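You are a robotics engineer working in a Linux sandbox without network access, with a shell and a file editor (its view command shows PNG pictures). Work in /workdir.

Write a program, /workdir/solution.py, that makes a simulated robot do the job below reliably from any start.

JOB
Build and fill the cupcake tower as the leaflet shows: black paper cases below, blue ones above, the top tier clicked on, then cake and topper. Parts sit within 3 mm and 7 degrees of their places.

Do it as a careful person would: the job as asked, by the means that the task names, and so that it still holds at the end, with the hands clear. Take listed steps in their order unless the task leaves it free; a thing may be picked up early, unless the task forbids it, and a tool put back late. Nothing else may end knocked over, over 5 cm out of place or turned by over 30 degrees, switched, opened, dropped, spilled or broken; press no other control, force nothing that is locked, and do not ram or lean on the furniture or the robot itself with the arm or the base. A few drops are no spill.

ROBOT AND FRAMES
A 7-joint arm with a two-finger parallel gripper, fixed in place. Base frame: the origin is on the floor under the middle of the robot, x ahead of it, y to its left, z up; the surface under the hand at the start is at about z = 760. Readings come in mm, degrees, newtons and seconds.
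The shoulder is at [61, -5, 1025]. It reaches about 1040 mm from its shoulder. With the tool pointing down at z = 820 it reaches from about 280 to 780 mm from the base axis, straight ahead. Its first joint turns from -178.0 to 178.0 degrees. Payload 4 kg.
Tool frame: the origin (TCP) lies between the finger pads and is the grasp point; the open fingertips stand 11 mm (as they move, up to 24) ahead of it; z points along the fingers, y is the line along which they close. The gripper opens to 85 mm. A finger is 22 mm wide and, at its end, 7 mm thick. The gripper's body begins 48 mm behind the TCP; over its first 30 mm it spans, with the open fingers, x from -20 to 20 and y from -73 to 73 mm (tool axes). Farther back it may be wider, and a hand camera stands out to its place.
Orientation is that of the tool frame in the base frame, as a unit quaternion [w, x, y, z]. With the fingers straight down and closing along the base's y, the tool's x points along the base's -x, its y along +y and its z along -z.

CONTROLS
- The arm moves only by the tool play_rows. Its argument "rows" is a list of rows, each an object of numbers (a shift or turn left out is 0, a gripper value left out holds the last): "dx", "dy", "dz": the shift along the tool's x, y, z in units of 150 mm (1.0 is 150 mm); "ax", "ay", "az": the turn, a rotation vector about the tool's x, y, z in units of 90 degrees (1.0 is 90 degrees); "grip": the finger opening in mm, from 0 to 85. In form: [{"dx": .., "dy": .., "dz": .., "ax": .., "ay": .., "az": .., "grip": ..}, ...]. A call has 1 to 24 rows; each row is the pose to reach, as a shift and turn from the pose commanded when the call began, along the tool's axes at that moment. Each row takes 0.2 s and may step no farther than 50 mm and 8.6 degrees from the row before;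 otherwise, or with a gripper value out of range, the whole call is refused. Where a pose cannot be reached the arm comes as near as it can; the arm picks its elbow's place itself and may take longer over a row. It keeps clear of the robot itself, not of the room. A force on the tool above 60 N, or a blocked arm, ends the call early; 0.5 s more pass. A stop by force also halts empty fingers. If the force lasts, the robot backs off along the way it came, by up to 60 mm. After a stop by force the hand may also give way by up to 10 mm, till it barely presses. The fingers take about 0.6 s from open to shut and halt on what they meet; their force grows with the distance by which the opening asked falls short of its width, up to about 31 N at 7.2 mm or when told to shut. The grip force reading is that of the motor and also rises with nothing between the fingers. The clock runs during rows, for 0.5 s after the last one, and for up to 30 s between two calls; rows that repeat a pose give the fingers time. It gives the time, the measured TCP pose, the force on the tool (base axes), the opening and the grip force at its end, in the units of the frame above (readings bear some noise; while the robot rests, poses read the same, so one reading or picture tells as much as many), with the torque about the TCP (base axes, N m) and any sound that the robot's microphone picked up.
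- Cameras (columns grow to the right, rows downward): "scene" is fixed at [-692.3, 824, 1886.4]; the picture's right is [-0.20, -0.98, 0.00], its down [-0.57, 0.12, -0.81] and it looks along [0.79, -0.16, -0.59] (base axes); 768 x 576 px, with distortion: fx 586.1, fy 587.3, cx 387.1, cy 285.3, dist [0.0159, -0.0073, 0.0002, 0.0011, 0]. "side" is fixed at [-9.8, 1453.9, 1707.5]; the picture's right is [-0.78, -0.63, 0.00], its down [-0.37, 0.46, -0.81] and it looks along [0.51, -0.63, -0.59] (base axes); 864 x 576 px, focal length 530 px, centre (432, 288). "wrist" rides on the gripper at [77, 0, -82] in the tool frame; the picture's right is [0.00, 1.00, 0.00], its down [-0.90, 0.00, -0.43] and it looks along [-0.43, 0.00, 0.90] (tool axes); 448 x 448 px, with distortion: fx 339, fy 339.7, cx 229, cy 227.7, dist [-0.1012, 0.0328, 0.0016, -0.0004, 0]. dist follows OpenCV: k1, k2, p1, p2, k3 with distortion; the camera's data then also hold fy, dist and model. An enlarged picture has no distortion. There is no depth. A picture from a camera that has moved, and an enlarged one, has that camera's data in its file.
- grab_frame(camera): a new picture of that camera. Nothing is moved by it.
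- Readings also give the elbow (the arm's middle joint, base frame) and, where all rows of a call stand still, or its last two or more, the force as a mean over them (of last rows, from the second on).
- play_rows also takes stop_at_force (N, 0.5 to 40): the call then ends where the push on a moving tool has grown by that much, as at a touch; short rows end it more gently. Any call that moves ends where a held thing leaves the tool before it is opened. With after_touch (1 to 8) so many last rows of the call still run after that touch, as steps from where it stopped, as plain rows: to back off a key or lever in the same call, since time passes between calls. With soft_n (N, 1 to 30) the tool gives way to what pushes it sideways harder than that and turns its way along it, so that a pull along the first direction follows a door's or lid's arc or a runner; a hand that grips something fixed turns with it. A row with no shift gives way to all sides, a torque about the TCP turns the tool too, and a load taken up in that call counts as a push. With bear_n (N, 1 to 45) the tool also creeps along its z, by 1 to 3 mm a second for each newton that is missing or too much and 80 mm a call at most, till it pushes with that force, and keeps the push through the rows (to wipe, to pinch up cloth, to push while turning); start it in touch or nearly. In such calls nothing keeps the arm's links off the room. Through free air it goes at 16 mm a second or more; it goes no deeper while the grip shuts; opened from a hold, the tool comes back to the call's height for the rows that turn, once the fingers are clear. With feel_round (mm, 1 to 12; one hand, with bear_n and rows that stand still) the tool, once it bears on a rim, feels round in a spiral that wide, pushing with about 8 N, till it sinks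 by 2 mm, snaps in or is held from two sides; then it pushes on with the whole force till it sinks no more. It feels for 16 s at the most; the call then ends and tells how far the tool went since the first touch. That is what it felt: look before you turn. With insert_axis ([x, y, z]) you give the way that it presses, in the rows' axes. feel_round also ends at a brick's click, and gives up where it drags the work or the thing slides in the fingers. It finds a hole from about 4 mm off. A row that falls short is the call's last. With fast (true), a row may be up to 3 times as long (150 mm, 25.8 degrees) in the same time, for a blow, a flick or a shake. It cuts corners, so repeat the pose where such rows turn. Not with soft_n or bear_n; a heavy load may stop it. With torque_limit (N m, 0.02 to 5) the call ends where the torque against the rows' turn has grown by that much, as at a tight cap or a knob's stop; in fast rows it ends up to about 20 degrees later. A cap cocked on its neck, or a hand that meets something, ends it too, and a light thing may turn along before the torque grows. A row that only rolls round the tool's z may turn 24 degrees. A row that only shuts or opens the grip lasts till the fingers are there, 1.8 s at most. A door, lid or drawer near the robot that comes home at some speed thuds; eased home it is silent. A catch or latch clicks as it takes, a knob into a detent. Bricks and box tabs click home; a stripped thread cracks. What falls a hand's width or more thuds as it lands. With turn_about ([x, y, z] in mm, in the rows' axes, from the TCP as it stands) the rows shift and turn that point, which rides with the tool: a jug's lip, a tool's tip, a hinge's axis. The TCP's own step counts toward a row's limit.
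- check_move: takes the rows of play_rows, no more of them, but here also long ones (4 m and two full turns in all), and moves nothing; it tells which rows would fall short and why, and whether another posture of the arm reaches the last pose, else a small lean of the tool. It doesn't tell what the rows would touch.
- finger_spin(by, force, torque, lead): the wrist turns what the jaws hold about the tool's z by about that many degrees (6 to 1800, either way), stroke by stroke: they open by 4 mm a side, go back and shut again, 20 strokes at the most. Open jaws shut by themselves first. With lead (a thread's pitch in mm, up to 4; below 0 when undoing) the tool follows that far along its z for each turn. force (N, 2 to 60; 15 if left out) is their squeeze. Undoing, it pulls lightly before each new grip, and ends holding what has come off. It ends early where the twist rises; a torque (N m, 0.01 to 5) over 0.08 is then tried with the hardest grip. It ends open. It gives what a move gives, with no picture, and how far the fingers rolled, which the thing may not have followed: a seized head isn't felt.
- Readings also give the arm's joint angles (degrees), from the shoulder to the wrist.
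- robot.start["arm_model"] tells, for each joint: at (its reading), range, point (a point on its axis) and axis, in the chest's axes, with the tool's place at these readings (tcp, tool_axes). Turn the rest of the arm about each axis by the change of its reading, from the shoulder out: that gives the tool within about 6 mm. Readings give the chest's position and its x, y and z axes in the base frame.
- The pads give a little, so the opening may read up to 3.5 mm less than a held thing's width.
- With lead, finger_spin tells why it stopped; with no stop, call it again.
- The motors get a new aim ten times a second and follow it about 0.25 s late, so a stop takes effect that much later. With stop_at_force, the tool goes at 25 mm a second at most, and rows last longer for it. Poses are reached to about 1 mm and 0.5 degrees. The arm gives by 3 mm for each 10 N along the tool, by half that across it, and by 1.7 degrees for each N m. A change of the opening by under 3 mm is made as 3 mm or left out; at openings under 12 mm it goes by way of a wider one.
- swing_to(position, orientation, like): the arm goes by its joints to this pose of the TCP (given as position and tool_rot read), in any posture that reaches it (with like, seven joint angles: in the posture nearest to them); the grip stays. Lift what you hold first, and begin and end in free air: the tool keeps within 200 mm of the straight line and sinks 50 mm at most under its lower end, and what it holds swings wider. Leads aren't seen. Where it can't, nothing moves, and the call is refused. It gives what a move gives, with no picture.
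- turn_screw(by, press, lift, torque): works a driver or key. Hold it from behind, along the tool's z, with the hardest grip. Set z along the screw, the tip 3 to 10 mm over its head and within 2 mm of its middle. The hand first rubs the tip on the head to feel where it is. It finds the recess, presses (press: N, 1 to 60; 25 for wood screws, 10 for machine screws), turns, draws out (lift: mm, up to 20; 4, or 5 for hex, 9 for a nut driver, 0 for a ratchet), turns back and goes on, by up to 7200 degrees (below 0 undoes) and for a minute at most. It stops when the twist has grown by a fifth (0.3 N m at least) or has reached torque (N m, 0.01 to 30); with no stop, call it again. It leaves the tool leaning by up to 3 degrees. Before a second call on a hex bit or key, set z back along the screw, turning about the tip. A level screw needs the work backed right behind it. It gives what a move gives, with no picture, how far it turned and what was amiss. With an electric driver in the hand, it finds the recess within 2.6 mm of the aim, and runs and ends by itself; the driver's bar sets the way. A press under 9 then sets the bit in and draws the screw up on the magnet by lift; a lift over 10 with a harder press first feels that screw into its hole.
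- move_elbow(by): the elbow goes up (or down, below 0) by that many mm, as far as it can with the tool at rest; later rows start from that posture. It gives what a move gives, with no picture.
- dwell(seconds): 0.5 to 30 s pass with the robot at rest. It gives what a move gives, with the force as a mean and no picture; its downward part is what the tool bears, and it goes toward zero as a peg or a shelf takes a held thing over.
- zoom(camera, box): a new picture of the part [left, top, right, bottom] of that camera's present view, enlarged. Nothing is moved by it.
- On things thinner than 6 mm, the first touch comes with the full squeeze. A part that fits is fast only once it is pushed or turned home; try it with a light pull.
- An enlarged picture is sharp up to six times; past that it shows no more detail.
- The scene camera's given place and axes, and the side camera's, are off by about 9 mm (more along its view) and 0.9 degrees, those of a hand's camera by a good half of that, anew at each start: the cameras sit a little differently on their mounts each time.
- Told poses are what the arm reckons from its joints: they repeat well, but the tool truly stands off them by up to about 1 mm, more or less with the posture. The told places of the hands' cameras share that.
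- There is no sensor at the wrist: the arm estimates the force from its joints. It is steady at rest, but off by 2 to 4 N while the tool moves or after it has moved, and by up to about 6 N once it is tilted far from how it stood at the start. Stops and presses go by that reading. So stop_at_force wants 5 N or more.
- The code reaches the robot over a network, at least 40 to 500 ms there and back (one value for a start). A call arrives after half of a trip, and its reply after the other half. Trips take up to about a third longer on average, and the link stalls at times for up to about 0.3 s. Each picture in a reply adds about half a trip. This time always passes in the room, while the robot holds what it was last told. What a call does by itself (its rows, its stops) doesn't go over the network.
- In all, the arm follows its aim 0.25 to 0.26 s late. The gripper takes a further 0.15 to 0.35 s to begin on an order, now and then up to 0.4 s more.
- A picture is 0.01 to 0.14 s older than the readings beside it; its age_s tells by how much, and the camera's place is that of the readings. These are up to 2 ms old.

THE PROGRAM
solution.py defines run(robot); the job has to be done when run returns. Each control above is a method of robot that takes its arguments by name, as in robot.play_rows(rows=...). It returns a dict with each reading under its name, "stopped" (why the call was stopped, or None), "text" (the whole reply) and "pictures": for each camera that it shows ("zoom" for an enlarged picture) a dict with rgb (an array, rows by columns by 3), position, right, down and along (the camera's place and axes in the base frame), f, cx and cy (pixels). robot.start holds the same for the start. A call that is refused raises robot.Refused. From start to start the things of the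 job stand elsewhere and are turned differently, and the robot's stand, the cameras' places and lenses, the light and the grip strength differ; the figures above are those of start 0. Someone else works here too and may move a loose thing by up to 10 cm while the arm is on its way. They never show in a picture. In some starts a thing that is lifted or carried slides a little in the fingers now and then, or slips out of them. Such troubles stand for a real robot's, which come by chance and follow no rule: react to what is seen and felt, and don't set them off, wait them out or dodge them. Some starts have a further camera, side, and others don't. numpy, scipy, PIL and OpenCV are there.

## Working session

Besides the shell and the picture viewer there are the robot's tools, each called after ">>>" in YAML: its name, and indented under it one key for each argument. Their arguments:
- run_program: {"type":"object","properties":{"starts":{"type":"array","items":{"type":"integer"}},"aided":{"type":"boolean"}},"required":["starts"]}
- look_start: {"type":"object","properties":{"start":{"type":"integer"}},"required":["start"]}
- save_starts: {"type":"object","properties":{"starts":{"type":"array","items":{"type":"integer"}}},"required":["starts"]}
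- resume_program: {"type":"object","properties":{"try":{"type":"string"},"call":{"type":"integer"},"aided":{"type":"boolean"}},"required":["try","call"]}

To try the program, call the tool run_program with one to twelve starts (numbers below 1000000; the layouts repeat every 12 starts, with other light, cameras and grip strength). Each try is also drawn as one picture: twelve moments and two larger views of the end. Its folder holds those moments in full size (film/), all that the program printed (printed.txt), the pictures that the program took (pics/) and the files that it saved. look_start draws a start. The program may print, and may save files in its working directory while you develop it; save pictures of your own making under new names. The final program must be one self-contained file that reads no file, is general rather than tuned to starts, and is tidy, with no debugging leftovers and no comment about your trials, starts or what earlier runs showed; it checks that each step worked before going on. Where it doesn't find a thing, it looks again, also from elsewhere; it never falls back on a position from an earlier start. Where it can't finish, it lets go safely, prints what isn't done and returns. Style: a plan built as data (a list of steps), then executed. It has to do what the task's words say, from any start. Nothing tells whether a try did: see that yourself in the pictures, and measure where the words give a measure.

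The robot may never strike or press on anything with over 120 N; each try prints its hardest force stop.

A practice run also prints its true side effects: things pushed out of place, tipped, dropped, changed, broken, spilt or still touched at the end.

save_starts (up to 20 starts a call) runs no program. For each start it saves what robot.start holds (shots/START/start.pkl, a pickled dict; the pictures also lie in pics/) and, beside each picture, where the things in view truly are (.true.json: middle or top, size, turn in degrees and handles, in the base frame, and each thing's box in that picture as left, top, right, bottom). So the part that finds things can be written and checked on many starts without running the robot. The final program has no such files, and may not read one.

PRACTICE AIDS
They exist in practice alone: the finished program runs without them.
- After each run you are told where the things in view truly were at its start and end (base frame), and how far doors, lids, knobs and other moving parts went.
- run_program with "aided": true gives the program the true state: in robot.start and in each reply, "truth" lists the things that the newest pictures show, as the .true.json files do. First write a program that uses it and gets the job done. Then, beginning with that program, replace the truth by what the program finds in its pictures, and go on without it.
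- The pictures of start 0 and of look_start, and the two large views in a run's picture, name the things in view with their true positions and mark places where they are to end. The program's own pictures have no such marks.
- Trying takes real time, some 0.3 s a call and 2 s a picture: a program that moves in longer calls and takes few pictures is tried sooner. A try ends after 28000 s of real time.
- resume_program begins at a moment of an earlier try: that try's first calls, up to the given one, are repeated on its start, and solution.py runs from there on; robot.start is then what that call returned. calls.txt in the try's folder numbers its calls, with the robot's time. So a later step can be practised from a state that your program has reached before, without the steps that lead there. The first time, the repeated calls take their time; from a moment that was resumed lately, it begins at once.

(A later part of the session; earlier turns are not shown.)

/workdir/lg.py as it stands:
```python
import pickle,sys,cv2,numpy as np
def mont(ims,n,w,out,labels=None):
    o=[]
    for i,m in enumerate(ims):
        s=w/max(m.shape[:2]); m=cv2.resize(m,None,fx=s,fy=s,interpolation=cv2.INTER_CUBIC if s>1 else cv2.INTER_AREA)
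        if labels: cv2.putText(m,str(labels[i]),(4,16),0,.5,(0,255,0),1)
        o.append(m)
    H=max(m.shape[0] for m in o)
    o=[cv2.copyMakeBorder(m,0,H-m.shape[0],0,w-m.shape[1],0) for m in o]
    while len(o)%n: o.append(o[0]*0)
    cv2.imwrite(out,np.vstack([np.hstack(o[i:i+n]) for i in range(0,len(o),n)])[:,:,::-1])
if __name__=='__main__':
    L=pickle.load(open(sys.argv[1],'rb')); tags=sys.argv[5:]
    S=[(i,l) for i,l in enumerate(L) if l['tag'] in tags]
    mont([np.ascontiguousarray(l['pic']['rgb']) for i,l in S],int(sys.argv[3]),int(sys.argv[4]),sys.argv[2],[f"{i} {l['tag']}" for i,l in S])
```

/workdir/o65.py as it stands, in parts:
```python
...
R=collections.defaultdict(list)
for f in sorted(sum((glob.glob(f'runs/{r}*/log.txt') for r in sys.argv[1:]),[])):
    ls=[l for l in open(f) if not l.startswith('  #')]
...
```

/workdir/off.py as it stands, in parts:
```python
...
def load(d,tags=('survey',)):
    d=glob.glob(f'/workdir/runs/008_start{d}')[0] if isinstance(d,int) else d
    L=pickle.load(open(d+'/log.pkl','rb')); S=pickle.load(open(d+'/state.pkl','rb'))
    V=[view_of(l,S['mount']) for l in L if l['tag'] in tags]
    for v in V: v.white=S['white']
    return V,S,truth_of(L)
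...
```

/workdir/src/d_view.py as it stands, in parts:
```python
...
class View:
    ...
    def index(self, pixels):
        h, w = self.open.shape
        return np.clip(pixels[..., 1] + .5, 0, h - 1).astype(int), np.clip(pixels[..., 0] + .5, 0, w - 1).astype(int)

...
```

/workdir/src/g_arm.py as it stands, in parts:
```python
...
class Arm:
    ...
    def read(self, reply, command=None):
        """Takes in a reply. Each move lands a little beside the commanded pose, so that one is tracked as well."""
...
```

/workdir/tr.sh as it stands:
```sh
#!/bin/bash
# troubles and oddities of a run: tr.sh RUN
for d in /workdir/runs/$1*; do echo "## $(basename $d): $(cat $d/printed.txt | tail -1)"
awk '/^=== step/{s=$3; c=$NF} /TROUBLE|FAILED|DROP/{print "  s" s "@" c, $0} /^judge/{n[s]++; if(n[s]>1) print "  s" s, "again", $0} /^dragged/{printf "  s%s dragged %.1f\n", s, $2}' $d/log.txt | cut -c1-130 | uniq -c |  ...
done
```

>>> run_program:
  starts: [1207,70,1219,1231,1001,1002,1003,1004,1005,1006,1008,1011]
  aided: true

```text
start 1207: the program ran to its end; ended at 791 s after 417 calls; force stops 0; side effects: none; picture: runs/039_start1207/film.png
truly, at the start (base frame, mm): bottom tier middle [525.0, 10.0, 784.0], turned -92.0 degrees; mini chocolate cupcake middle [591.0, 419.0, 793.0], turned -125.0 degrees; mini chocolate cupcake middle [591.0, 267.0, 793.0], turned -88.0 degrees; mini chocolate cupcake middle [407.0, 459.0, 793.0], turned 169.0 degrees; mini chocolate cupcake middle [538.0, 193.0, 793.0], turned 91.0 degrees; mini chocolate cupcake middle [408.0, 373.0, 793.0], turned 5.0 degrees; mini chocolate cupcake middle [429.0, 282.0, 793.0], turned 1.0 degrees; mini vanilla cupcake middle [505.0, 367.0, 793.0], turned 173.0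 degrees; mini vanilla cupcake middle [513.0, 440.0, 793.0], turned 118.0 degrees; mini vanilla cupcake middle [515.0, 267.0, 793.0], turned -109.0 degrees; mini vanilla cupcake middle [434.0, 164.0, 793.0], turned 10.0 degrees; red banded pillar middle [426.0, -185.0, 806.0], turned 127.0 degrees; blue banded pillar middle [413.0, -256.0, 804.0], turned 61.0 degrees; middle tier middle [537.0, -225.0, 787.0], turned -93.0 degrees; little iced cake middle [445.0, -333.0, 791.0], turned -93.0 degrees; life ring topper middle [415.0, -405.0, 804.0], turned -93.0 degrees
truly, at the end (base frame, mm): bottom tier middle [525.0, 10.0, 784.0], turned -92.0 degrees; mini chocolate cupcake middle [458.0, -25.0, 807.0], turned -93.0 degrees; mini chocolate cupcake middle [593.0, 47.0, 807.0], turned -92.0 degrees; mini chocolate cupcake middle [528.0, 87.0, 807.0], turned -92.0 degrees; mini chocolate cupcake middle [523.0, -66.0, 807.0], turned -92.0 degrees; mini chocolate cupcake middle [461.0, 50.0, 807.0], turned -93.0 degrees; mini chocolate cupcake middle [590.0, -30.0, 807.0], turned -92.0 degrees; mini vanilla cupcake middle [490.0, -25.0, 887.0], turned -92.0 degrees; mini vanilla cupcake middle [563.0, 45.0, 887.0], turned -92.0 degrees; mini vanilla cupcake middle [491.0, 48.0, 887.0], turned -91.0 degrees; mini vanilla cupcake middle [562.0, -27.0, 887.0], turned -92.0 degrees; red banded pillar middle [525.0, 10.0, 833.0], turned 179.0 degrees; blue banded pillar middle [526.0, 10.0, 917.0], turned 91.0 degrees; middle tier middle [526.0, 10.0, 876.0], turned -91.0 degrees; little iced cake middle [526.0, 9.0, 986.0], turned -95.0 degrees; life ring topper middle [524.0, 9.0, 1023.0], turned -93.0 degrees
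DONE

start 70: the program ran to its end; ended at 969 s after 483 calls; force stops 0; side effects: none; picture: runs/039_start70/film.png
truly, at the start (base frame, mm): bottom tier middle [507.0, 418.0, 784.0], turned -49.0 degrees; mini chocolate cupcake middle [178.0, 728.0, 793.0], turned 6.0 degrees; mini chocolate cupcake middle [326.0, 634.0, 793.0], turned -40.0 degrees; mini chocolate cupcake middle [219.0, 627.0, 793.0], turned -73.0 degrees; mini chocolate cupcake middle [362.0, 518.0, 793.0], turned -106.0 degrees; mini chocolate cupcake middle [153.0, 585.0, 793.0], turned -166.0 degrees; mini chocolate cupcake middle [210.0, 505.0, 793.0], turned 73.0 degrees; mini vanilla cupcake middle [269.0, 684.0, 793.0], turned -65.0 degrees; mini vanilla cupcake middle [36.0, 664.0, 781.0], turned 55.0 degrees; mini vanilla cupcake middle [275.0, 577.0, 793.0], turned -61.0 degrees; mini vanilla cupcake middle [297.0, 456.0, 793.0], turned -72.0 degrees; red banded pillar middle [543.0, 197.0, 806.0], turned -45.0 degrees; blue banded pillar middle [593.0, 115.0, 804.0], turned 135.0 degrees; middle tier middle [663.0, 252.0, 787.0], turned -45.0 degrees; little iced cake middle [655.0, 78.0, 791.0], turned -147.0 degrees; life ring topper middle [714.0, 40.0, 804.0], turned -45.0 degrees
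truly, at the end (base frame, mm): bottom tier middle [507.0, 418.0, 784.0], turned -49.0 degrees; mini chocolate cupcake middle [483.0, 347.0, 807.0], turned -50.0 degrees; mini chocolate cupcake middle [532.0, 490.0, 807.0], turned -47.0 degrees; mini chocolate cupcake middle [433.0, 403.0, 807.0], turned -48.0 degrees; mini chocolate cupcake middle [558.0, 361.0, 807.0], turned -49.0 degrees; mini chocolate cupcake middle [582.0, 434.0, 807.0], turned -50.0 degrees; mini chocolate cupcake middle [457.0, 476.0, 807.0], turned -50.0 degrees; mini vanilla cupcake middle [505.0, 369.0, 887.0], turned -49.0 degrees; mini vanilla cupcake middle [561.0, 417.0, 887.0], turned -49.0 degrees; mini vanilla cupcake middle [457.0, 422.0, 887.0], turned -49.0 degrees; mini vanilla cupcake middle [512.0, 471.0, 887.0], turned -49.0 degrees; red banded pillar middle [507.0, 418.0, 833.0], turned 42.0 degrees; blue banded pillar middle [508.0, 419.0, 917.0], turned -134.0 degrees; middle tier middle [508.0, 419.0, 876.0], turned -48.0 degrees; little iced cake middle [508.0, 419.0, 986.0], turned -151.0 degrees; life ring topper middle [507.0, 417.0, 1023.0], turned -49.0 degrees
DONE

start 1219: the program ran to its end; ended at 1016 s after 513 calls; force stops 0; side effects: none; picture: runs/039_start1219/film.png
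truly, at the start (base frame, mm): bottom tier middle [525.0, 10.0, 784.0], turned -92.0 degrees; mini chocolate cupcake middle [591.0, 419.0, 793.0], turned -125.0 degrees; mini chocolate cupcake middle [591.0, 267.0, 793.0], turned -88.0 degrees; mini chocolate cupcake middle [407.0, 459.0, 793.0], turned 169.0 degrees; mini chocolate cupcake middle [538.0, 193.0, 793.0], turned 91.0 degrees; mini chocolate cupcake middle [408.0, 373.0, 793.0], turned 5.0 degrees; mini chocolate cupcake middle [429.0, 282.0, 793.0], turned 1.0 degrees; mini vanilla cupcake middle [505.0, 367.0, 793.0], turned 173.0 degrees; mini vanilla cupcake middle [513.0, 440.0, 793.0], turned 118.0 degrees; mini vanilla cupcake middle [515.0, 267.0, 793.0], turned -109.0 degrees; mini vanilla cupcake middle [434.0, 164.0, 793.0], turned 10.0 degrees; red banded pillar middle [426.0, -185.0, 806.0], turned 127.0 degrees; blue banded pillar middle [413.0, -256.0, 804.0], turned 60.0 degrees; middle tier middle [537.0, -225.0, 787.0], turned -93.0 degrees; little iced cake middle [445.0, -333.0, 791.0], turned -93.0 degrees; life ring topper middle [415.0, -405.0, 804.0], turned -93.0 degrees
truly, at the end (base frame, mm): bottom tier middle [525.0, 10.0, 784.0], turned -92.0 degrees; mini chocolate cupcake middle [459.0, -26.0, 807.0], turned -93.0 degrees; mini chocolate cupcake middle [461.0, 51.0, 807.0], turned -91.0 degrees; mini chocolate cupcake middle [592.0, 46.0, 807.0], turned -94.0 degrees; mini chocolate cupcake middle [523.0, -67.0, 807.0], turned -92.0 degrees; mini chocolate cupcake middle [590.0, -30.0, 807.0], turned -91.0 degrees; mini chocolate cupcake middle [528.0, 87.0, 807.0], turned -93.0 degrees; mini vanilla cupcake middle [563.0, 45.0, 887.0], turned -91.0 degrees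; mini vanilla cupcake middle [489.0, 48.0, 887.0], turned -92.0 degrees; mini vanilla cupcake middle [487.0, -25.0, 887.0], turned -92.0 degrees; mini vanilla cupcake middle [560.0, -28.0, 887.0], turned -92.0 degrees; red banded pillar middle [525.0, 10.0, 833.0], turned 179.0 degrees; blue banded pillar middle [525.0, 9.0, 917.0], turned 88.0 degrees; middle tier middle [525.0, 10.0, 876.0], turned -92.0 degrees; little iced cake middle [525.0, 9.0, 986.0], turned -95.0 degrees; life ring topper middle [524.0, 10.0, 1023.0], turned -91.0 degrees
DONE

start 1231: the program ran to its end; ended at 866 s after 447 calls; force stops 0; side effects: none; picture: runs/039_start1231/film.png
truly, at the start (base frame, mm): bottom tier middle [525.0, 10.0, 784.0], turned -92.0 degrees; mini chocolate cupcake middle [591.0, 419.0, 793.0], turned -125.0 degrees; mini chocolate cupcake middle [591.0, 267.0, 793.0], turned -88.0 degrees; mini chocolate cupcake middle [407.0, 459.0, 793.0], turned 169.0 degrees; mini chocolate cupcake middle [538.0, 193.0, 793.0], turned 91.0 degrees; mini chocolate cupcake middle [408.0, 373.0, 793.0], turned 5.0 degrees; mini chocolate cupcake middle [429.0, 282.0, 793.0], turned 1.0 degrees; mini vanilla cupcake middle [505.0, 367.0, 793.0], turned 173.0 degrees; mini vanilla cupcake middle [513.0, 440.0, 793.0], turned 118.0 degrees; mini vanilla cupcake middle [515.0, 267.0, 793.0], turned -109.0 degrees; mini vanilla cupcake middle [434.0, 164.0, 793.0], turned 10.0 degrees; red banded pillar middle [426.0, -185.0, 806.0], turned 127.0 degrees; blue banded pillar middle [413.0, -256.0, 804.0], turned 61.0 degrees; middle tier middle [537.0, -225.0, 787.0], turned -93.0 degrees; little iced cake middle [445.0, -333.0, 791.0], turned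 -93.0 degrees; life ring topper middle [415.0, -405.0, 804.0], turned -93.0 degrees
truly, at the end (base frame, mm): bottom tier middle [525.0, 10.0, 784.0], turned -92.0 degrees; mini chocolate cupcake middle [458.0, -26.0, 807.0], turned -93.0 degrees; mini chocolate cupcake middle [590.0, -30.0, 807.0], turned -93.0 degrees; mini chocolate cupcake middle [593.0, 46.0, 807.0], turned -92.0 degrees; mini chocolate cupcake middle [523.0, -66.0, 807.0], turned -93.0 degrees; mini chocolate cupcake middle [527.0, 86.0, 807.0], turned -93.0 degrees; mini chocolate cupcake middle [460.0, 50.0, 807.0], turned -93.0 degrees; mini vanilla cupcake middle [565.0, 45.0, 887.0], turned -92.0 degrees; mini vanilla cupcake middle [492.0, 47.0, 887.0], turned -94.0 degrees; mini vanilla cupcake middle [488.0, -25.0, 887.0], turned -93.0 degrees; mini vanilla cupcake middle [561.0, -28.0, 887.0], turned -92.0 degrees; red banded pillar middle [526.0, 10.0, 833.0], turned 178.0 degrees; blue banded pillar middle [526.0, 10.0, 917.0], turned 91.0 degrees; middle tier middle [526.0, 10.0, 876.0], turned -93.0 degrees; little iced cake middle [526.0, 9.0, 986.0], turned -95.0 degrees; life ring topper middle [525.0, 9.0, 1023.0], turned -92.0 degrees
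DONE

start 1001: the program ran to its end; ended at 986 s after 458 calls; force stops 0; side effects: none; picture: runs/039_start1001/film.png
truly, at the start (base frame, mm): bottom tier middle [388.0, 460.0, 784.0], turned -51.0 degrees; mini chocolate cupcake middle [-22.0, 694.0, 793.0], turned -89.0 degrees; mini chocolate cupcake middle [205.0, 669.0, 793.0], turned -44.0 degrees; mini chocolate cupcake middle [79.0, 642.0, 793.0], turned 56.0 degrees; mini chocolate cupcake middle [199.0, 551.0, 793.0], turned -178.0 degrees; mini chocolate cupcake middle [46.0, 729.0, 793.0], turned -61.0 degrees; mini chocolate cupcake middle [95.0, 564.0, 793.0], turned -36.0 degrees; mini vanilla cupcake middle [152.0, 724.0, 793.0], turned -69.0 degrees; mini vanilla cupcake middle [21.0, 599.0, 793.0], turned 67.0 degrees; mini vanilla cupcake middle [150.0, 616.0, 793.0], turned -65.0 degrees; mini vanilla cupcake middle [142.0, 498.0, 793.0], turned 70.0 degrees; red banded pillar middle [493.0, 157.0, 806.0], turned 129.0 degrees; blue banded pillar middle [627.0, 172.0, 804.0], turned -100.0 degrees; middle tier middle [553.0, 279.0, 787.0], turned -45.0 degrees; little iced cake middle [412.0, 227.0, 791.0], turned 49.0 degrees; life ring topper middle [605.0, 67.0, 804.0], turned -45.0 degrees
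truly, at the end (base frame, mm): bottom tier middle [388.0, 460.0, 784.0], turned -51.0 degrees; mini chocolate cupcake middle [339.0, 519.0, 807.0], turned -49.0 degrees; mini chocolate cupcake middle [415.0, 532.0, 807.0], turned -51.0 degrees; mini chocolate cupcake middle [436.0, 401.0, 807.0], turned -50.0 degrees; mini chocolate cupcake middle [463.0, 473.0, 807.0], turned -51.0 degrees; mini chocolate cupcake middle [361.0, 390.0, 807.0], turned -50.0 degrees; mini chocolate cupcake middle [313.0, 449.0, 807.0], turned -52.0 degrees; mini vanilla cupcake middle [439.0, 455.0, 887.0], turned -51.0 degrees; mini vanilla cupcake middle [393.0, 512.0, 887.0], turned -49.0 degrees; mini vanilla cupcake middle [338.0, 465.0, 887.0], turned -49.0 degrees; mini vanilla cupcake middle [383.0, 410.0, 887.0], turned -49.0 degrees; red banded pillar middle [388.0, 460.0, 833.0], turned -140.0 degrees; blue banded pillar middle [388.0, 460.0, 917.0], turned -50.0 degrees; middle tier middle [388.0, 460.0, 876.0], turned -51.0 degrees; little iced cake middle [389.0, 460.0, 986.0], turned 43.0 degrees; life ring topper middle [388.0, 462.0, 1023.0], turned -50.0 degrees
DONE

start 1002: the program ran to its end; ended at 1206 s after 610 calls; force stops 0; side effects: none; picture: runs/039_start1002/film.png
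truly, at the start (base frame, mm): bottom tier middle [347.0, 477.0, 784.0], turned -122.0 degrees; mini chocolate cupcake middle [80.0, 810.0, 793.0], turned -77.0 degrees; mini chocolate cupcake middle [192.0, 707.0, 793.0], turned -40.0 degrees; mini chocolate cupcake middle [85.0, 702.0, 793.0], turned -73.0 degrees; mini chocolate cupcake middle [215.0, 618.0, 793.0], turned 131.0 degrees; mini chocolate cupcake middle [-14.0, 675.0, 793.0], turned -11.0 degrees; mini chocolate cupcake middle [64.0, 567.0, 793.0], turned 70.0 degrees; mini vanilla cupcake middle [136.0, 758.0, 793.0], turned -65.0 degrees; mini vanilla cupcake middle [0.0, 780.0, 793.0], turned -161.0 degrees; mini vanilla cupcake middle [117.0, 624.0, 793.0], turned 32.0 degrees; mini vanilla cupcake middle [158.0, 544.0, 793.0], turned 53.0 degrees; red banded pillar middle [395.0, 253.0, 806.0], turned -46.0 degrees; blue banded pillar middle [430.0, 200.0, 804.0], turned 106.0 degrees; middle tier middle [516.0, 307.0, 787.0], turned -46.0 degrees; little iced cake middle [487.0, 161.0, 791.0], turned -136.0 degrees; life ring topper middle [563.0, 94.0, 804.0], turned -46.0 degrees
truly, at the end (base frame, mm): bottom tier middle [347.0, 477.0, 784.0], turned -122.0 degrees; mini chocolate cupcake middle [270.0, 480.0, 807.0], turned -119.0 degrees; mini chocolate cupcake middle [311.0, 545.0, 807.0], turned -123.0 degrees; mini chocolate cupcake middle [387.0, 542.0, 807.0], turned -122.0 degrees; mini chocolate cupcake middle [308.0, 413.0, 807.0], turned -122.0 degrees; mini chocolate cupcake middle [423.0, 474.0, 807.0], turned -121.0 degrees; mini chocolate cupcake middle [384.0, 410.0, 807.0], turned -121.0 degrees; mini vanilla cupcake middle [398.0, 490.0, 887.0], turned -122.0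 degrees; mini vanilla cupcake middle [359.0, 429.0, 887.0], turned -121.0 degrees; mini vanilla cupcake middle [297.0, 467.0, 887.0], turned -121.0 degrees; mini vanilla cupcake middle [335.0, 529.0, 887.0], turned -124.0 degrees; red banded pillar middle [347.0, 477.0, 833.0], turned -32.0 degrees; blue banded pillar middle [347.0, 478.0, 917.0], turned 58.0 degrees; middle tier middle [347.0, 478.0, 876.0], turned -32.0 degrees; little iced cake middle [347.0, 478.0, 986.0], turned -137.0 degrees; life ring topper middle [347.0, 479.0, 1023.0], turned 59.0 degrees
DONE

start 1003: the program ran to its end; ended at 1169 s after 612 calls; force stops 0; side effects: none; picture: runs/039_start1003/film.png
truly, at the start (base frame, mm): bottom tier middle [525.0, 10.0, 784.0], turned -92.0 degrees; mini chocolate cupcake middle [591.0, 419.0, 793.0], turned -125.0 degrees; mini chocolate cupcake middle [591.0, 267.0, 793.0], turned -88.0 degrees; mini chocolate cupcake middle [407.0, 459.0, 793.0], turned 169.0 degrees; mini chocolate cupcake middle [538.0, 193.0, 793.0], turned 91.0 degrees; mini chocolate cupcake middle [408.0, 373.0, 793.0], turned 5.0 degrees; mini chocolate cupcake middle [429.0, 282.0, 793.0], turned 1.0 degrees; mini vanilla cupcake middle [505.0, 367.0, 793.0], turned 173.0 degrees; mini vanilla cupcake middle [513.0, 440.0, 793.0], turned 118.0 degrees; mini vanilla cupcake middle [515.0, 267.0, 793.0], turned -109.0 degrees; mini vanilla cupcake middle [434.0, 164.0, 793.0], turned 10.0 degrees; red banded pillar middle [426.0, -185.0, 806.0], turned 127.0 degrees; blue banded pillar middle [413.0, -256.0, 804.0], turned 60.0 degrees; middle tier middle [537.0, -225.0, 787.0], turned -93.0 degrees; little iced cake middle [445.0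, -333.0, 791.0], turned -93.0 degrees; life ring topper middle [415.0, -405.0, 804.0], turned -93.0 degrees
truly, at the end (base frame, mm): bottom tier middle [525.0, 10.0, 784.0], turned -92.0 degrees; mini chocolate cupcake middle [459.0, -25.0, 807.0], turned -94.0 degrees; mini chocolate cupcake middle [460.0, 51.0, 807.0], turned -89.0 degrees; mini chocolate cupcake middle [593.0, 46.0, 807.0], turned -94.0 degrees; mini chocolate cupcake middle [523.0, -66.0, 807.0], turned -92.0 degrees; mini chocolate cupcake middle [527.0, 86.0, 807.0], turned -92.0 degrees; mini chocolate cupcake middle [589.0, -30.0, 807.0], turned -93.0 degrees; mini vanilla cupcake middle [564.0, 46.0, 887.0], turned -92.0 degrees; mini vanilla cupcake middle [490.0, 47.0, 887.0], turned -93.0 degrees; mini vanilla cupcake middle [562.0, -27.0, 887.0], turned -93.0 degrees; mini vanilla cupcake middle [488.0, -24.0, 887.0], turned -93.0 degrees; red banded pillar middle [525.0, 10.0, 833.0], turned 179.0 degrees; blue banded pillar middle [526.0, 11.0, 917.0], turned 88.0 degrees; middle tier middle [526.0, 10.0, 876.0], turned -92.0 degrees; little iced cake middle [526.0, 10.0, 986.0], turned -96.0 degrees; life ring topper middle [524.0, 9.0, 1023.0], turned -92.0 degrees
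DONE

start 1004: the program ran to its end; ended at 926 s after 445 calls; force stops 0; side effects: none; picture: runs/039_start1004/film.png
truly, at the start (base frame, mm): bottom tier middle [444.0, 476.0, 784.0], turned -47.0 degrees; mini chocolate cupcake middle [192.0, 785.0, 793.0], turned -80.0 degrees; mini chocolate cupcake middle [300.0, 678.0, 793.0], turned -43.0 degrees; mini chocolate cupcake middle [184.0, 667.0, 793.0], turned -110.0 degrees; mini chocolate cupcake middle [298.0, 557.0, 793.0], turned 45.0 degrees; mini chocolate cupcake middle [65.0, 687.0, 793.0], turned 47.0 degrees; mini chocolate cupcake middle [140.0, 564.0, 793.0], turned -72.0 degrees; mini vanilla cupcake middle [246.0, 731.0, 793.0], turned -68.0 degrees; mini vanilla cupcake middle [138.0, 731.0, 793.0], turned -31.0 degrees; mini vanilla cupcake middle [246.0, 624.0, 793.0], turned -64.0 degrees; mini vanilla cupcake middle [246.0, 516.0, 793.0], turned -27.0 degrees; red banded pillar middle [566.0, 144.0, 806.0], turned -87.0 degrees; blue banded pillar middle [757.0, 61.0, 776.0], turned -134.0 degrees; middle tier middle [599.0, 295.0, 787.0], turned -45.0 degrees; little iced cake middle [648.0, 155.0, 791.0], turned 134.0 degrees; life ring topper middle [650.0, 83.0, 804.0], turned -45.0 degrees
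truly, at the end (base frame, mm): bottom tier middle [444.0, 476.0, 784.0], turned -47.0 degrees; mini chocolate cupcake middle [422.0, 405.0, 807.0], turned -47.0 degrees; mini chocolate cupcake middle [370.0, 460.0, 807.0], turned -48.0 degrees; mini chocolate cupcake middle [468.0, 549.0, 807.0], turned -48.0 degrees; mini chocolate cupcake middle [393.0, 532.0, 807.0], turned -46.0 degrees; mini chocolate cupcake middle [496.0, 421.0, 807.0], turned -48.0 degrees; mini chocolate cupcake middle [519.0, 493.0, 807.0], turned -47.0 degrees; mini vanilla cupcake middle [497.0, 476.0, 887.0], turned -47.0 degrees; mini vanilla cupcake middle [444.0, 426.0, 887.0], turned -50.0 degrees; mini vanilla cupcake middle [393.0, 478.0, 887.0], turned -48.0 degrees; mini vanilla cupcake middle [447.0, 528.0, 887.0], turned -48.0 degrees; red banded pillar middle [445.0, 476.0, 833.0], turned -48.0 degrees; blue banded pillar middle [445.0, 476.0, 917.0], turned -137.0 degrees; middle tier middle [445.0, 476.0, 876.0], turned -47.0 degrees; little iced cake middle [446.0, 476.0, 986.0], turned 131.0 degrees; life ring topper middle [445.0, 474.0, 1023.0], turned -47.0 degrees
DONE

start 1005: the program ran to its end; ended at 873 s after 442 calls; force stops 0; side effects: none; picture: runs/039_start1005/film.png
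truly, at the start (base frame, mm): bottom tier middle [446.0, 415.0, 784.0], turned -45.0 degrees; mini chocolate cupcake middle [122.0, 746.0, 793.0], turned -79.0 degrees; mini chocolate cupcake middle [232.0, 641.0, 793.0], turned -42.0 degrees; mini chocolate cupcake middle [80.0, 581.0, 793.0], turned -17.0 degrees; mini chocolate cupcake middle [301.0, 548.0, 793.0], turned 37.0 degrees; mini chocolate cupcake middle [17.0, 636.0, 793.0], turned -71.0 degrees; mini chocolate cupcake middle [127.0, 531.0, 793.0], turned -34.0 degrees; mini vanilla cupcake middle [126.0, 638.0, 793.0], turned -171.0 degrees; mini vanilla cupcake middle [42.0, 703.0, 793.0], turned -129.0 degrees; mini vanilla cupcake middle [179.0, 586.0, 793.0], turned -63.0 degrees; mini vanilla cupcake middle [228.0, 406.0, 781.0], turned -175.0 degrees; red banded pillar middle [460.0, 162.0, 806.0], turned 102.0 degrees; blue banded pillar middle [533.0, 130.0, 804.0], turned -42.0 degrees; middle tier middle [601.0, 235.0, 787.0], turned -42.0 degrees; little iced cake middle [595.0, 64.0, 791.0], turned 172.0 degrees; life ring topper middle [663.0, 26.0, 804.0], turned -42.0 degrees
truly, at the end (base frame, mm): bottom tier middle [446.0, 415.0, 784.0], turned -45.0 degrees; mini chocolate cupcake middle [427.0, 342.0, 807.0], turned -43.0 degrees; mini chocolate cupcake middle [466.0, 489.0, 807.0], turned -45.0 degrees; mini chocolate cupcake middle [392.0, 470.0, 807.0], turned -47.0 degrees; mini chocolate cupcake middle [500.0, 363.0, 807.0], turned -45.0 degrees; mini chocolate cupcake middle [521.0, 435.0, 807.0], turned -45.0 degrees; mini chocolate cupcake middle [372.0, 396.0, 807.0], turned -45.0 degrees; mini vanilla cupcake middle [447.0, 467.0, 887.0], turned -45.0 degrees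; mini vanilla cupcake middle [447.0, 364.0, 887.0], turned -47.0 degrees; mini vanilla cupcake middle [396.0, 415.0, 887.0], turned -45.0 degrees; mini vanilla cupcake middle [500.0, 416.0, 887.0], turned -44.0 degrees; red banded pillar middle [447.0, 415.0, 833.0], turned 135.0 degrees; blue banded pillar middle [447.0, 415.0, 917.0], turned 44.0 degrees; middle tier middle [447.0, 415.0, 876.0], turned -44.0 degrees; little iced cake middle [447.0, 416.0, 986.0], turned 170.0 degrees; life ring topper middle [446.0, 415.0, 1023.0], turned -45.0 degrees
DONE

start 1006: the program ran to its end; ended at 1189 s after 524 calls; force stops 0; side effects: none; picture: runs/039_start1006/film.png
truly, at the start (base frame, mm): bottom tier middle [507.0, 418.0, 784.0], turned -49.0 degrees; mini chocolate cupcake middle [178.0, 728.0, 793.0], turned 6.0 degrees; mini chocolate cupcake middle [326.0, 634.0, 793.0], turned -40.0 degrees; mini chocolate cupcake middle [218.0, 628.0, 793.0], turned -73.0 degrees; mini chocolate cupcake middle [362.0, 518.0, 793.0], turned -106.0 degrees; mini chocolate cupcake middle [152.0, 585.0, 793.0], turned -166.0 degrees; mini chocolate cupcake middle [210.0, 505.0, 793.0], turned 73.0 degrees; mini vanilla cupcake middle [269.0, 684.0, 793.0], turned -65.0 degrees; mini vanilla cupcake middle [36.0, 664.0, 781.0], turned 55.0 degrees; mini vanilla cupcake middle [275.0, 577.0, 793.0], turned -61.0 degrees; mini vanilla cupcake middle [297.0, 456.0, 793.0], turned -72.0 degrees; red banded pillar middle [543.0, 197.0, 806.0], turned -45.0 degrees; blue banded pillar middle [593.0, 115.0, 804.0], turned 135.0 degrees; middle tier middle [662.0, 253.0, 787.0], turned -45.0 degrees; little iced cake middle [655.0, 78.0, 791.0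], turned -147.0 degrees; life ring topper middle [714.0, 41.0, 804.0], turned -45.0 degrees
truly, at the end (base frame, mm): bottom tier middle [507.0, 418.0, 784.0], turned -49.0 degrees; mini chocolate cupcake middle [482.0, 347.0, 807.0], turned -50.0 degrees; mini chocolate cupcake middle [558.0, 362.0, 807.0], turned -48.0 degrees; mini chocolate cupcake middle [456.0, 475.0, 807.0], turned -47.0 degrees; mini chocolate cupcake middle [433.0, 404.0, 807.0], turned -48.0 degrees; mini chocolate cupcake middle [532.0, 492.0, 807.0], turned -48.0 degrees; mini chocolate cupcake middle [582.0, 434.0, 807.0], turned -48.0 degrees; mini vanilla cupcake middle [505.0, 368.0, 887.0], turned -47.0 degrees; mini vanilla cupcake middle [559.0, 416.0, 887.0], turned -48.0 degrees; mini vanilla cupcake middle [457.0, 422.0, 887.0], turned -47.0 degrees; mini vanilla cupcake middle [512.0, 470.0, 887.0], turned -47.0 degrees; red banded pillar middle [507.0, 419.0, 833.0], turned 42.0 degrees; blue banded pillar middle [508.0, 419.0, 917.0], turned -140.0 degrees; middle tier middle [508.0, 419.0, 876.0], turned -49.0 degrees; little iced cake middle [508.0, 419.0, 986.0], turned -151.0 degrees; life ring topper middle [507.0, 418.0, 1023.0], turned -49.0 degrees
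DONE

start 1008: the program ran to its end; ended at 972 s after 449 calls; force stops 0; side effects: none; picture: runs/039_start1008/film.png
truly, at the start (base frame, mm): bottom tier middle [424.0, 473.0, 784.0], turned -43.0 degrees; mini chocolate cupcake middle [163.0, 811.0, 793.0], turned -79.0 degrees; mini chocolate cupcake middle [272.0, 705.0, 793.0], turned -42.0 degrees; mini chocolate cupcake middle [119.0, 661.0, 793.0], turned -17.0 degrees; mini chocolate cupcake middle [297.0, 603.0, 793.0], turned 36.0 degrees; mini chocolate cupcake middle [26.0, 704.0, 793.0], turned 47.0 degrees; mini chocolate cupcake middle [166.0, 596.0, 793.0], turned -34.0 degrees; mini vanilla cupcake middle [217.0, 758.0, 793.0], turned -67.0 degrees; mini vanilla cupcake middle [110.0, 756.0, 793.0], turned -30.0 degrees; mini vanilla cupcake middle [219.0, 650.0, 793.0], turned -63.0 degrees; mini vanilla cupcake middle [196.0, 523.0, 793.0], turned 65.0 degrees; red banded pillar middle [537.0, 206.0, 806.0], turned 37.0 degrees; blue banded pillar middle [409.0, 278.0, 795.0], turned 32.0 degrees; middle tier middle [605.0, 307.0, 787.0], turned -46.0 degrees; little iced cake middle [583.0, 139.0, 791.0], turned 9.0 degrees; life ring topper middle [654.0, 94.0, 804.0], turned -46.0 degrees
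truly, at the end (base frame, mm): bottom tier middle [424.0, 473.0, 784.0], turned -43.0 degrees; mini chocolate cupcake middle [407.0, 399.0, 807.0], turned -43.0 degrees; mini chocolate cupcake middle [352.0, 450.0, 807.0], turned -42.0 degrees; mini chocolate cupcake middle [480.0, 422.0, 807.0], turned -43.0 degrees; mini chocolate cupcake middle [497.0, 496.0, 807.0], turned -44.0 degrees; mini chocolate cupcake middle [441.0, 547.0, 807.0], turned -44.0 degrees; mini chocolate cupcake middle [368.0, 524.0, 807.0], turned -44.0 degrees; mini vanilla cupcake middle [475.0, 477.0, 887.0], turned -42.0 degrees; mini vanilla cupcake middle [429.0, 422.0, 887.0], turned -42.0 degrees; mini vanilla cupcake middle [422.0, 525.0, 887.0], turned -43.0 degrees; mini vanilla cupcake middle [373.0, 470.0, 887.0], turned -42.0 degrees; red banded pillar middle [424.0, 473.0, 833.0], turned 139.0 degrees; blue banded pillar middle [425.0, 473.0, 917.0], turned 136.0 degrees; middle tier middle [424.0, 473.0, 876.0], turned -41.0 degrees; little iced cake middle [425.0, 472.0, 986.0], turned 11.0 degrees; life ring topper middle [423.0, 471.0, 1023.0], turned -42.0 degrees
DONE

start 1011: the program ran to its end; ended at 1340 s after 556 calls; force stops 0; side effects: none; picture: runs/039_start1011/film.png
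truly, at the start (base frame, mm): bottom tier middle [366.0, 477.0, 784.0], turned -44.0 degrees; mini chocolate cupcake middle [100.0, 807.0, 793.0], turned -84.0 degrees; mini chocolate cupcake middle [198.0, 692.0, 793.0], turned -47.0 degrees; mini chocolate cupcake middle [28.0, 654.0, 793.0], turned 17.0 degrees; mini chocolate cupcake middle [190.0, 585.0, 793.0], turned -43.0 degrees; mini chocolate cupcake middle [-53.0, 787.0, 781.0], turned -138.0 degrees; mini chocolate cupcake middle [83.0, 593.0, 793.0], turned -39.0 degrees; mini vanilla cupcake middle [149.0, 749.0, 793.0], turned -72.0 degrees; mini vanilla cupcake middle [70.0, 727.0, 793.0], turned -153.0 degrees; mini vanilla cupcake middle [141.0, 642.0, 793.0], turned -68.0 degrees; mini vanilla cupcake middle [157.0, 508.0, 793.0], turned -52.0 degrees; red banded pillar middle [406.0, 250.0, 806.0], turned 46.0 degrees; blue banded pillar middle [448.0, 222.0, 804.0], turned -45.0 degrees; middle tier middle [521.0, 323.0, 787.0], turned -45.0 degrees; little iced cake middle [475.0, 132.0, 788.0], turned 95.0 degrees; life ring topper middle [573.0, 111.0, 804.0], turned -45.0 degrees
truly, at the end (base frame, mm): bottom tier middle [366.0, 477.0, 784.0], turned -44.0 degrees; mini chocolate cupcake middle [293.0, 456.0, 807.0], turned -43.0 degrees; mini chocolate cupcake middle [311.0, 530.0, 807.0], turned -44.0 degrees; mini chocolate cupcake middle [385.0, 551.0, 807.0], turned -45.0 degrees; mini chocolate cupcake middle [440.0, 498.0, 807.0], turned -44.0 degrees; mini chocolate cupcake middle [348.0, 403.0, 807.0], turned -44.0 degrees; mini chocolate cupcake middle [421.0, 424.0, 807.0], turned -44.0 degrees; mini vanilla cupcake middle [368.0, 427.0, 887.0], turned -44.0 degrees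; mini vanilla cupcake middle [417.0, 479.0, 887.0], turned -43.0 degrees; mini vanilla cupcake middle [314.0, 477.0, 887.0], turned -44.0 degrees; mini vanilla cupcake middle [364.0, 529.0, 887.0], turned -43.0 degrees; red banded pillar middle [366.0, 477.0, 833.0], turned -44.0 degrees; blue banded pillar middle [366.0, 478.0, 917.0], turned 45.0 degrees; middle tier middle [366.0, 477.0, 876.0], turned -43.0 degrees; little iced cake middle [367.0, 477.0, 986.0], turned 95.0 degrees; life ring topper middle [368.0, 476.0, 1023.0], turned -44.0 degrees
DONE
```

```bash
cd /workdir; ./tr.sh 039; grep -c . /dev/null; for d in runs/039*; do echo -n "$(basename $d) "; grep '^survey' $d/log.txt | tr '\n' ';'; grep -o "heard: [a-z ,]*" $d/log.txt | sort | uniq -c | tr '\n' ' '; echo; done
```

```text
## 039_start1001: DONE
s8@191 TROUBLE the middle tier has slipped
s9 dragged -1.1
## 039_start1002: DONE
s6@168 TROUBLE the cupcake in a black case has slipped
s9 dragged 0.3
s16 again judge [-0.3 -3.4 -0.7] turn 3.7
s16 again judge [-0. -4. -1.] turn 5.0
s16 again judge [-0.5 -3.6 -1.1] turn 4.7
s16 again judge [ 0.2  0.7 -0.6] turn 3.2
## 039_start1003: DONE
s3@91 TROUBLE the cupcake in a black case is no longer where it was
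s9 dragged 1.8
s9 dragged 0.4
s13 again judge [-0.8 -0.2  0.1] turn 1.6
s16 again judge [-2.1 -1.7  0.4] turn 3.2
s16 again judge [-2.7 -1.8  0.5] turn 6.0
s16 again judge [-2.  -2.   1.1] turn 5.4
## 039_start1004: DONE
s9 dragged 6.3
s9 dragged 3.2
s9 dragged 0.8
## 039_start1005: DONE
s9 dragged 0.4
## 039_start1006: DONE
s9 dragged -1.2
s11@261 TROUBLE the cupcake in a blue case is no longer where it was
s12 again judge [-0.6  1.4  0.8] turn 2.8
## 039_start1008: DONE
s4@108 TROUBLE the cupcake in a black case has slipped
s9 dragged 0.5
## 039_start1011: DONE
s7@165 TROUBLE the cupcake in a black case can't be brought to its place
s7@165 TROUBLE the cupcake in a black case has slipped
s7 again judge [ 0.2 -0.2  0.7] turn 2.4
s9 dragged 3.0
s9 dragged 2.2
s9 dragged 0.6
## 039_start1207: DONE
s9 dragged -0.6
## 039_start1219: DONE
s5@149 TROUBLE the cupcake in a black case is no longer where it was
s9 dragged -2.2
s9 dragged -1.4
s9 dragged -0.5
s16 again judge [-1.5  1.1  0.3] turn 2.7
## 039_start1231: DONE
s9 dragged -1.0
## 039_start70: DONE
s4@108 TROUBLE the cupcake in a black case is no longer where it was
s9 dragged -0.3
0
039_start1001 survey 16 16 0;survey 9 9 0;      1 heard: snap 
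039_start1002 survey 16 15 1;survey 16 16 0;survey 11 11 0;      1 heard: snap 
039_start1003 survey 16 16 0;survey 14 14 0;      1 heard: snap 
039_start1004 survey 16 16 0;      1 heard: snap 
039_start1005 survey 16 16 0;      1 heard: snap 
039_start1006 survey 16 16 0;survey 6 6 0;      1 heard: snap 
039_start1008 survey 16 16 0;survey 13 13 0;      1 heard: snap 
039_start1011 survey 16 16 0;survey 10 10 0;survey 10 10 0;      1 heard: snap 
039_start1207 survey 16 16 0;      1 heard: snap 
039_start1219 survey 16 16 0;survey 12 12 0;      1 heard: snap 
039_start1231 survey 16 16 0;      1 heard: snap 
039_start70 survey 16 16 0;survey 13 13 0;      1 heard: snap 
```

```bash
cd /workdir; export OMP_NUM_THREADS=1 OPENBLAS_NUM_THREADS=1; cat > o67.py <<'E'
from off import *
import re
for d in sorted(sum((glob.glob(f'runs/{r}*') for r in sys.argv[1:]),[])):
    L=pickle.load(open(d+'/log.pkl','rb')); txt=open(d+'/log.txt').read()
    if '=== step 16' not in txt: continue
    pic=None; base=None
    for l in txt[txt.index('=== step 16'):].split('\n'):
        m=re.match(r'  #\d+ pic (\d+)',l)
        if m: pic=int(m.group(1))
        if l.startswith('measure cake'): base=l.split(']')[0].split('[')[1]
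        if l.startswith('measure topper'): est=l.split(' d ')[0].split('topper')[1]
        if l.startswith('judge'):
            T={t['name']:t for t in L[pic]['truth']}; t,c=T.get('life ring topper'),T.get('little iced cake')
            print(d[-4:],l[6:],'| true',np.subtract(t['centre'],c['centre'])[:2] if c else None,'tilt',t['tilt'],'cake',c and c['centre'][:2],'| est cake',base,est)
E
python3 o67.py 039
```

```text
1001 [-0.3  1.7  0.6] turn 4.9 | true [-1.  2.] tilt 4 cake [389.0, 460.0] | est cake 388.6 460.7 963.5  [388.8 459.5 989.3] y129.3 t4.9
1002 [ 0.1 -3.6 -0.3] turn 4.9 | true [ 0. -3.] tilt 6 cake [347.0, 478.0] | est cake 345.2 479.1 964.   [344.1 478.  988.8] y-122.5 t4.8
1002 [-0.3 -3.4 -0.7] turn 3.7 | true [ 0. -2.] tilt 4 cake [347.0, 478.0] | est cake 345.5 479.3 964.2  [344.  477.6 988.6] y-122.0 t3.7
1002 [-0. -4. -1.] turn 5.0 | true [ 0. -2.] tilt 6 cake [347.0, 478.0] | est cake 345.4 479.6 964.4  [343.7 478.  988.5] y-122.2 t4.9
1002 [-0.5 -3.6 -1.1] turn 4.7 | true [ 0. -2.] tilt 5 cake [347.0, 478.0] | est cake 345.7 479.3 964.6  [343.6 477.9 988.6] y-122.3 t4.7
1002 [ 0.2  0.7 -0.6] turn 3.2 | true [0. 1.] tilt 2 cake [347.0, 478.0] | est cake 345.2 479.  964.4  [344.6 478.  988.9] y-120.8 t3.1
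1003 [-2.1 -1.   0.2] turn 4.6 | true [-2. -1.] tilt 5 cake [526.0, 10.0] | est cake 525.9   9.6 962.9  [526.3   9.6 988.2] y88.0 t4.6
1003 [-2.1 -1.7  0.4] turn 3.2 | true [-2. -1.] tilt 4 cake [526.0, 10.0] | est cake 525.6  10.1 962.6  [525.    9.6 988.1] y88.7 t3.2
1003 [-2.7 -1.8  0.5] turn 6.0 | true [-2. -1.] tilt 6 cake [526.0, 10.0] | est cake 525.7  10.2 962.3  [525.5  11.  988. ] y88.7 t6.0
1003 [-2.  -2.   1.1] turn 5.4 | true [-2. -1.] tilt 5 cake [526.0, 10.0] | est cake 525.6  10.5 961.8  [525.4  11.  988. ] y87.8 t5.4
1004 [-0.7 -1.9  0.6] turn 2.2 | true [-1. -2.] tilt 3 cake [446.0, 476.0] | est cake 445.8 475.9 964.1  [445.9 475.1 989.8] y132.7 t2.2
1005 [-1.5 -1.4 -0.1] turn 2.9 | true [-1. -1.] tilt 3 cake [447.0, 416.0] | est cake 447.1 416.2 964.8  [447.1 415.7 989.7] y134.6 t2.9
1006 [-1.2 -1.2 -0.3] turn 2.0 | true [-1. -1.] tilt 3 cake [508.0, 419.0] | est cake 508.  419.5 963.7  [507.8 418.8 988.5] y130.8 t2.0
1008 [-1.3 -1.7 -0.4] turn 3.7 | true [-2. -1.] tilt 4 cake [425.0, 472.0] | est cake 424.3 472.7 964.   [424.9 472.  988.7] y138.2 t3.7
1011 [ 1.5 -1.6  0.3] turn 4.0 | true [ 1. -1.] tilt 3 cake [367.0, 477.0] | est cake 366.  477.4 963.6  [365.3 476.6 989. ] y136.3 t3.9
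1207 [-1.4 -1.1  1. ] turn 3.0 | true [-2.  0.] tilt 3 cake [526.0, 9.0] | est cake 527.    9.5 962.8  [527.3   8.3 988.8] y87.1 t2.9
1219 [-2.  -2.2  0.4] turn 4.7 | true [-1. -2.] tilt 5 cake [525.0, 9.0] | est cake 525.5   9.6 963.8  [525.5   9.3 989.4] y89.0 t4.7
1219 [-1.5  1.1  0.3] turn 2.7 | true [-1.  1.] tilt 3 cake [525.0, 9.0] | est cake 525.6   9.3 963.8  [525.3   9.4 989.1] y88.9 t2.6
1231 [-1.5 -1.   0.7] turn 2.6 | true [-1.  0.] tilt 3 cake [526.0, 9.0] | est cake 526.4   9.2 963.   [526.4   8.6 988.8] y87.8 t2.6
rt70 [ 0.4 -1.9  0.6] turn 2.4 | true [-1. -2.] tilt 3 cake [508.0, 419.0] | est cake 507.  419.2 963.9  [507.7 418.7 989.6] y131.9 t2.3
```

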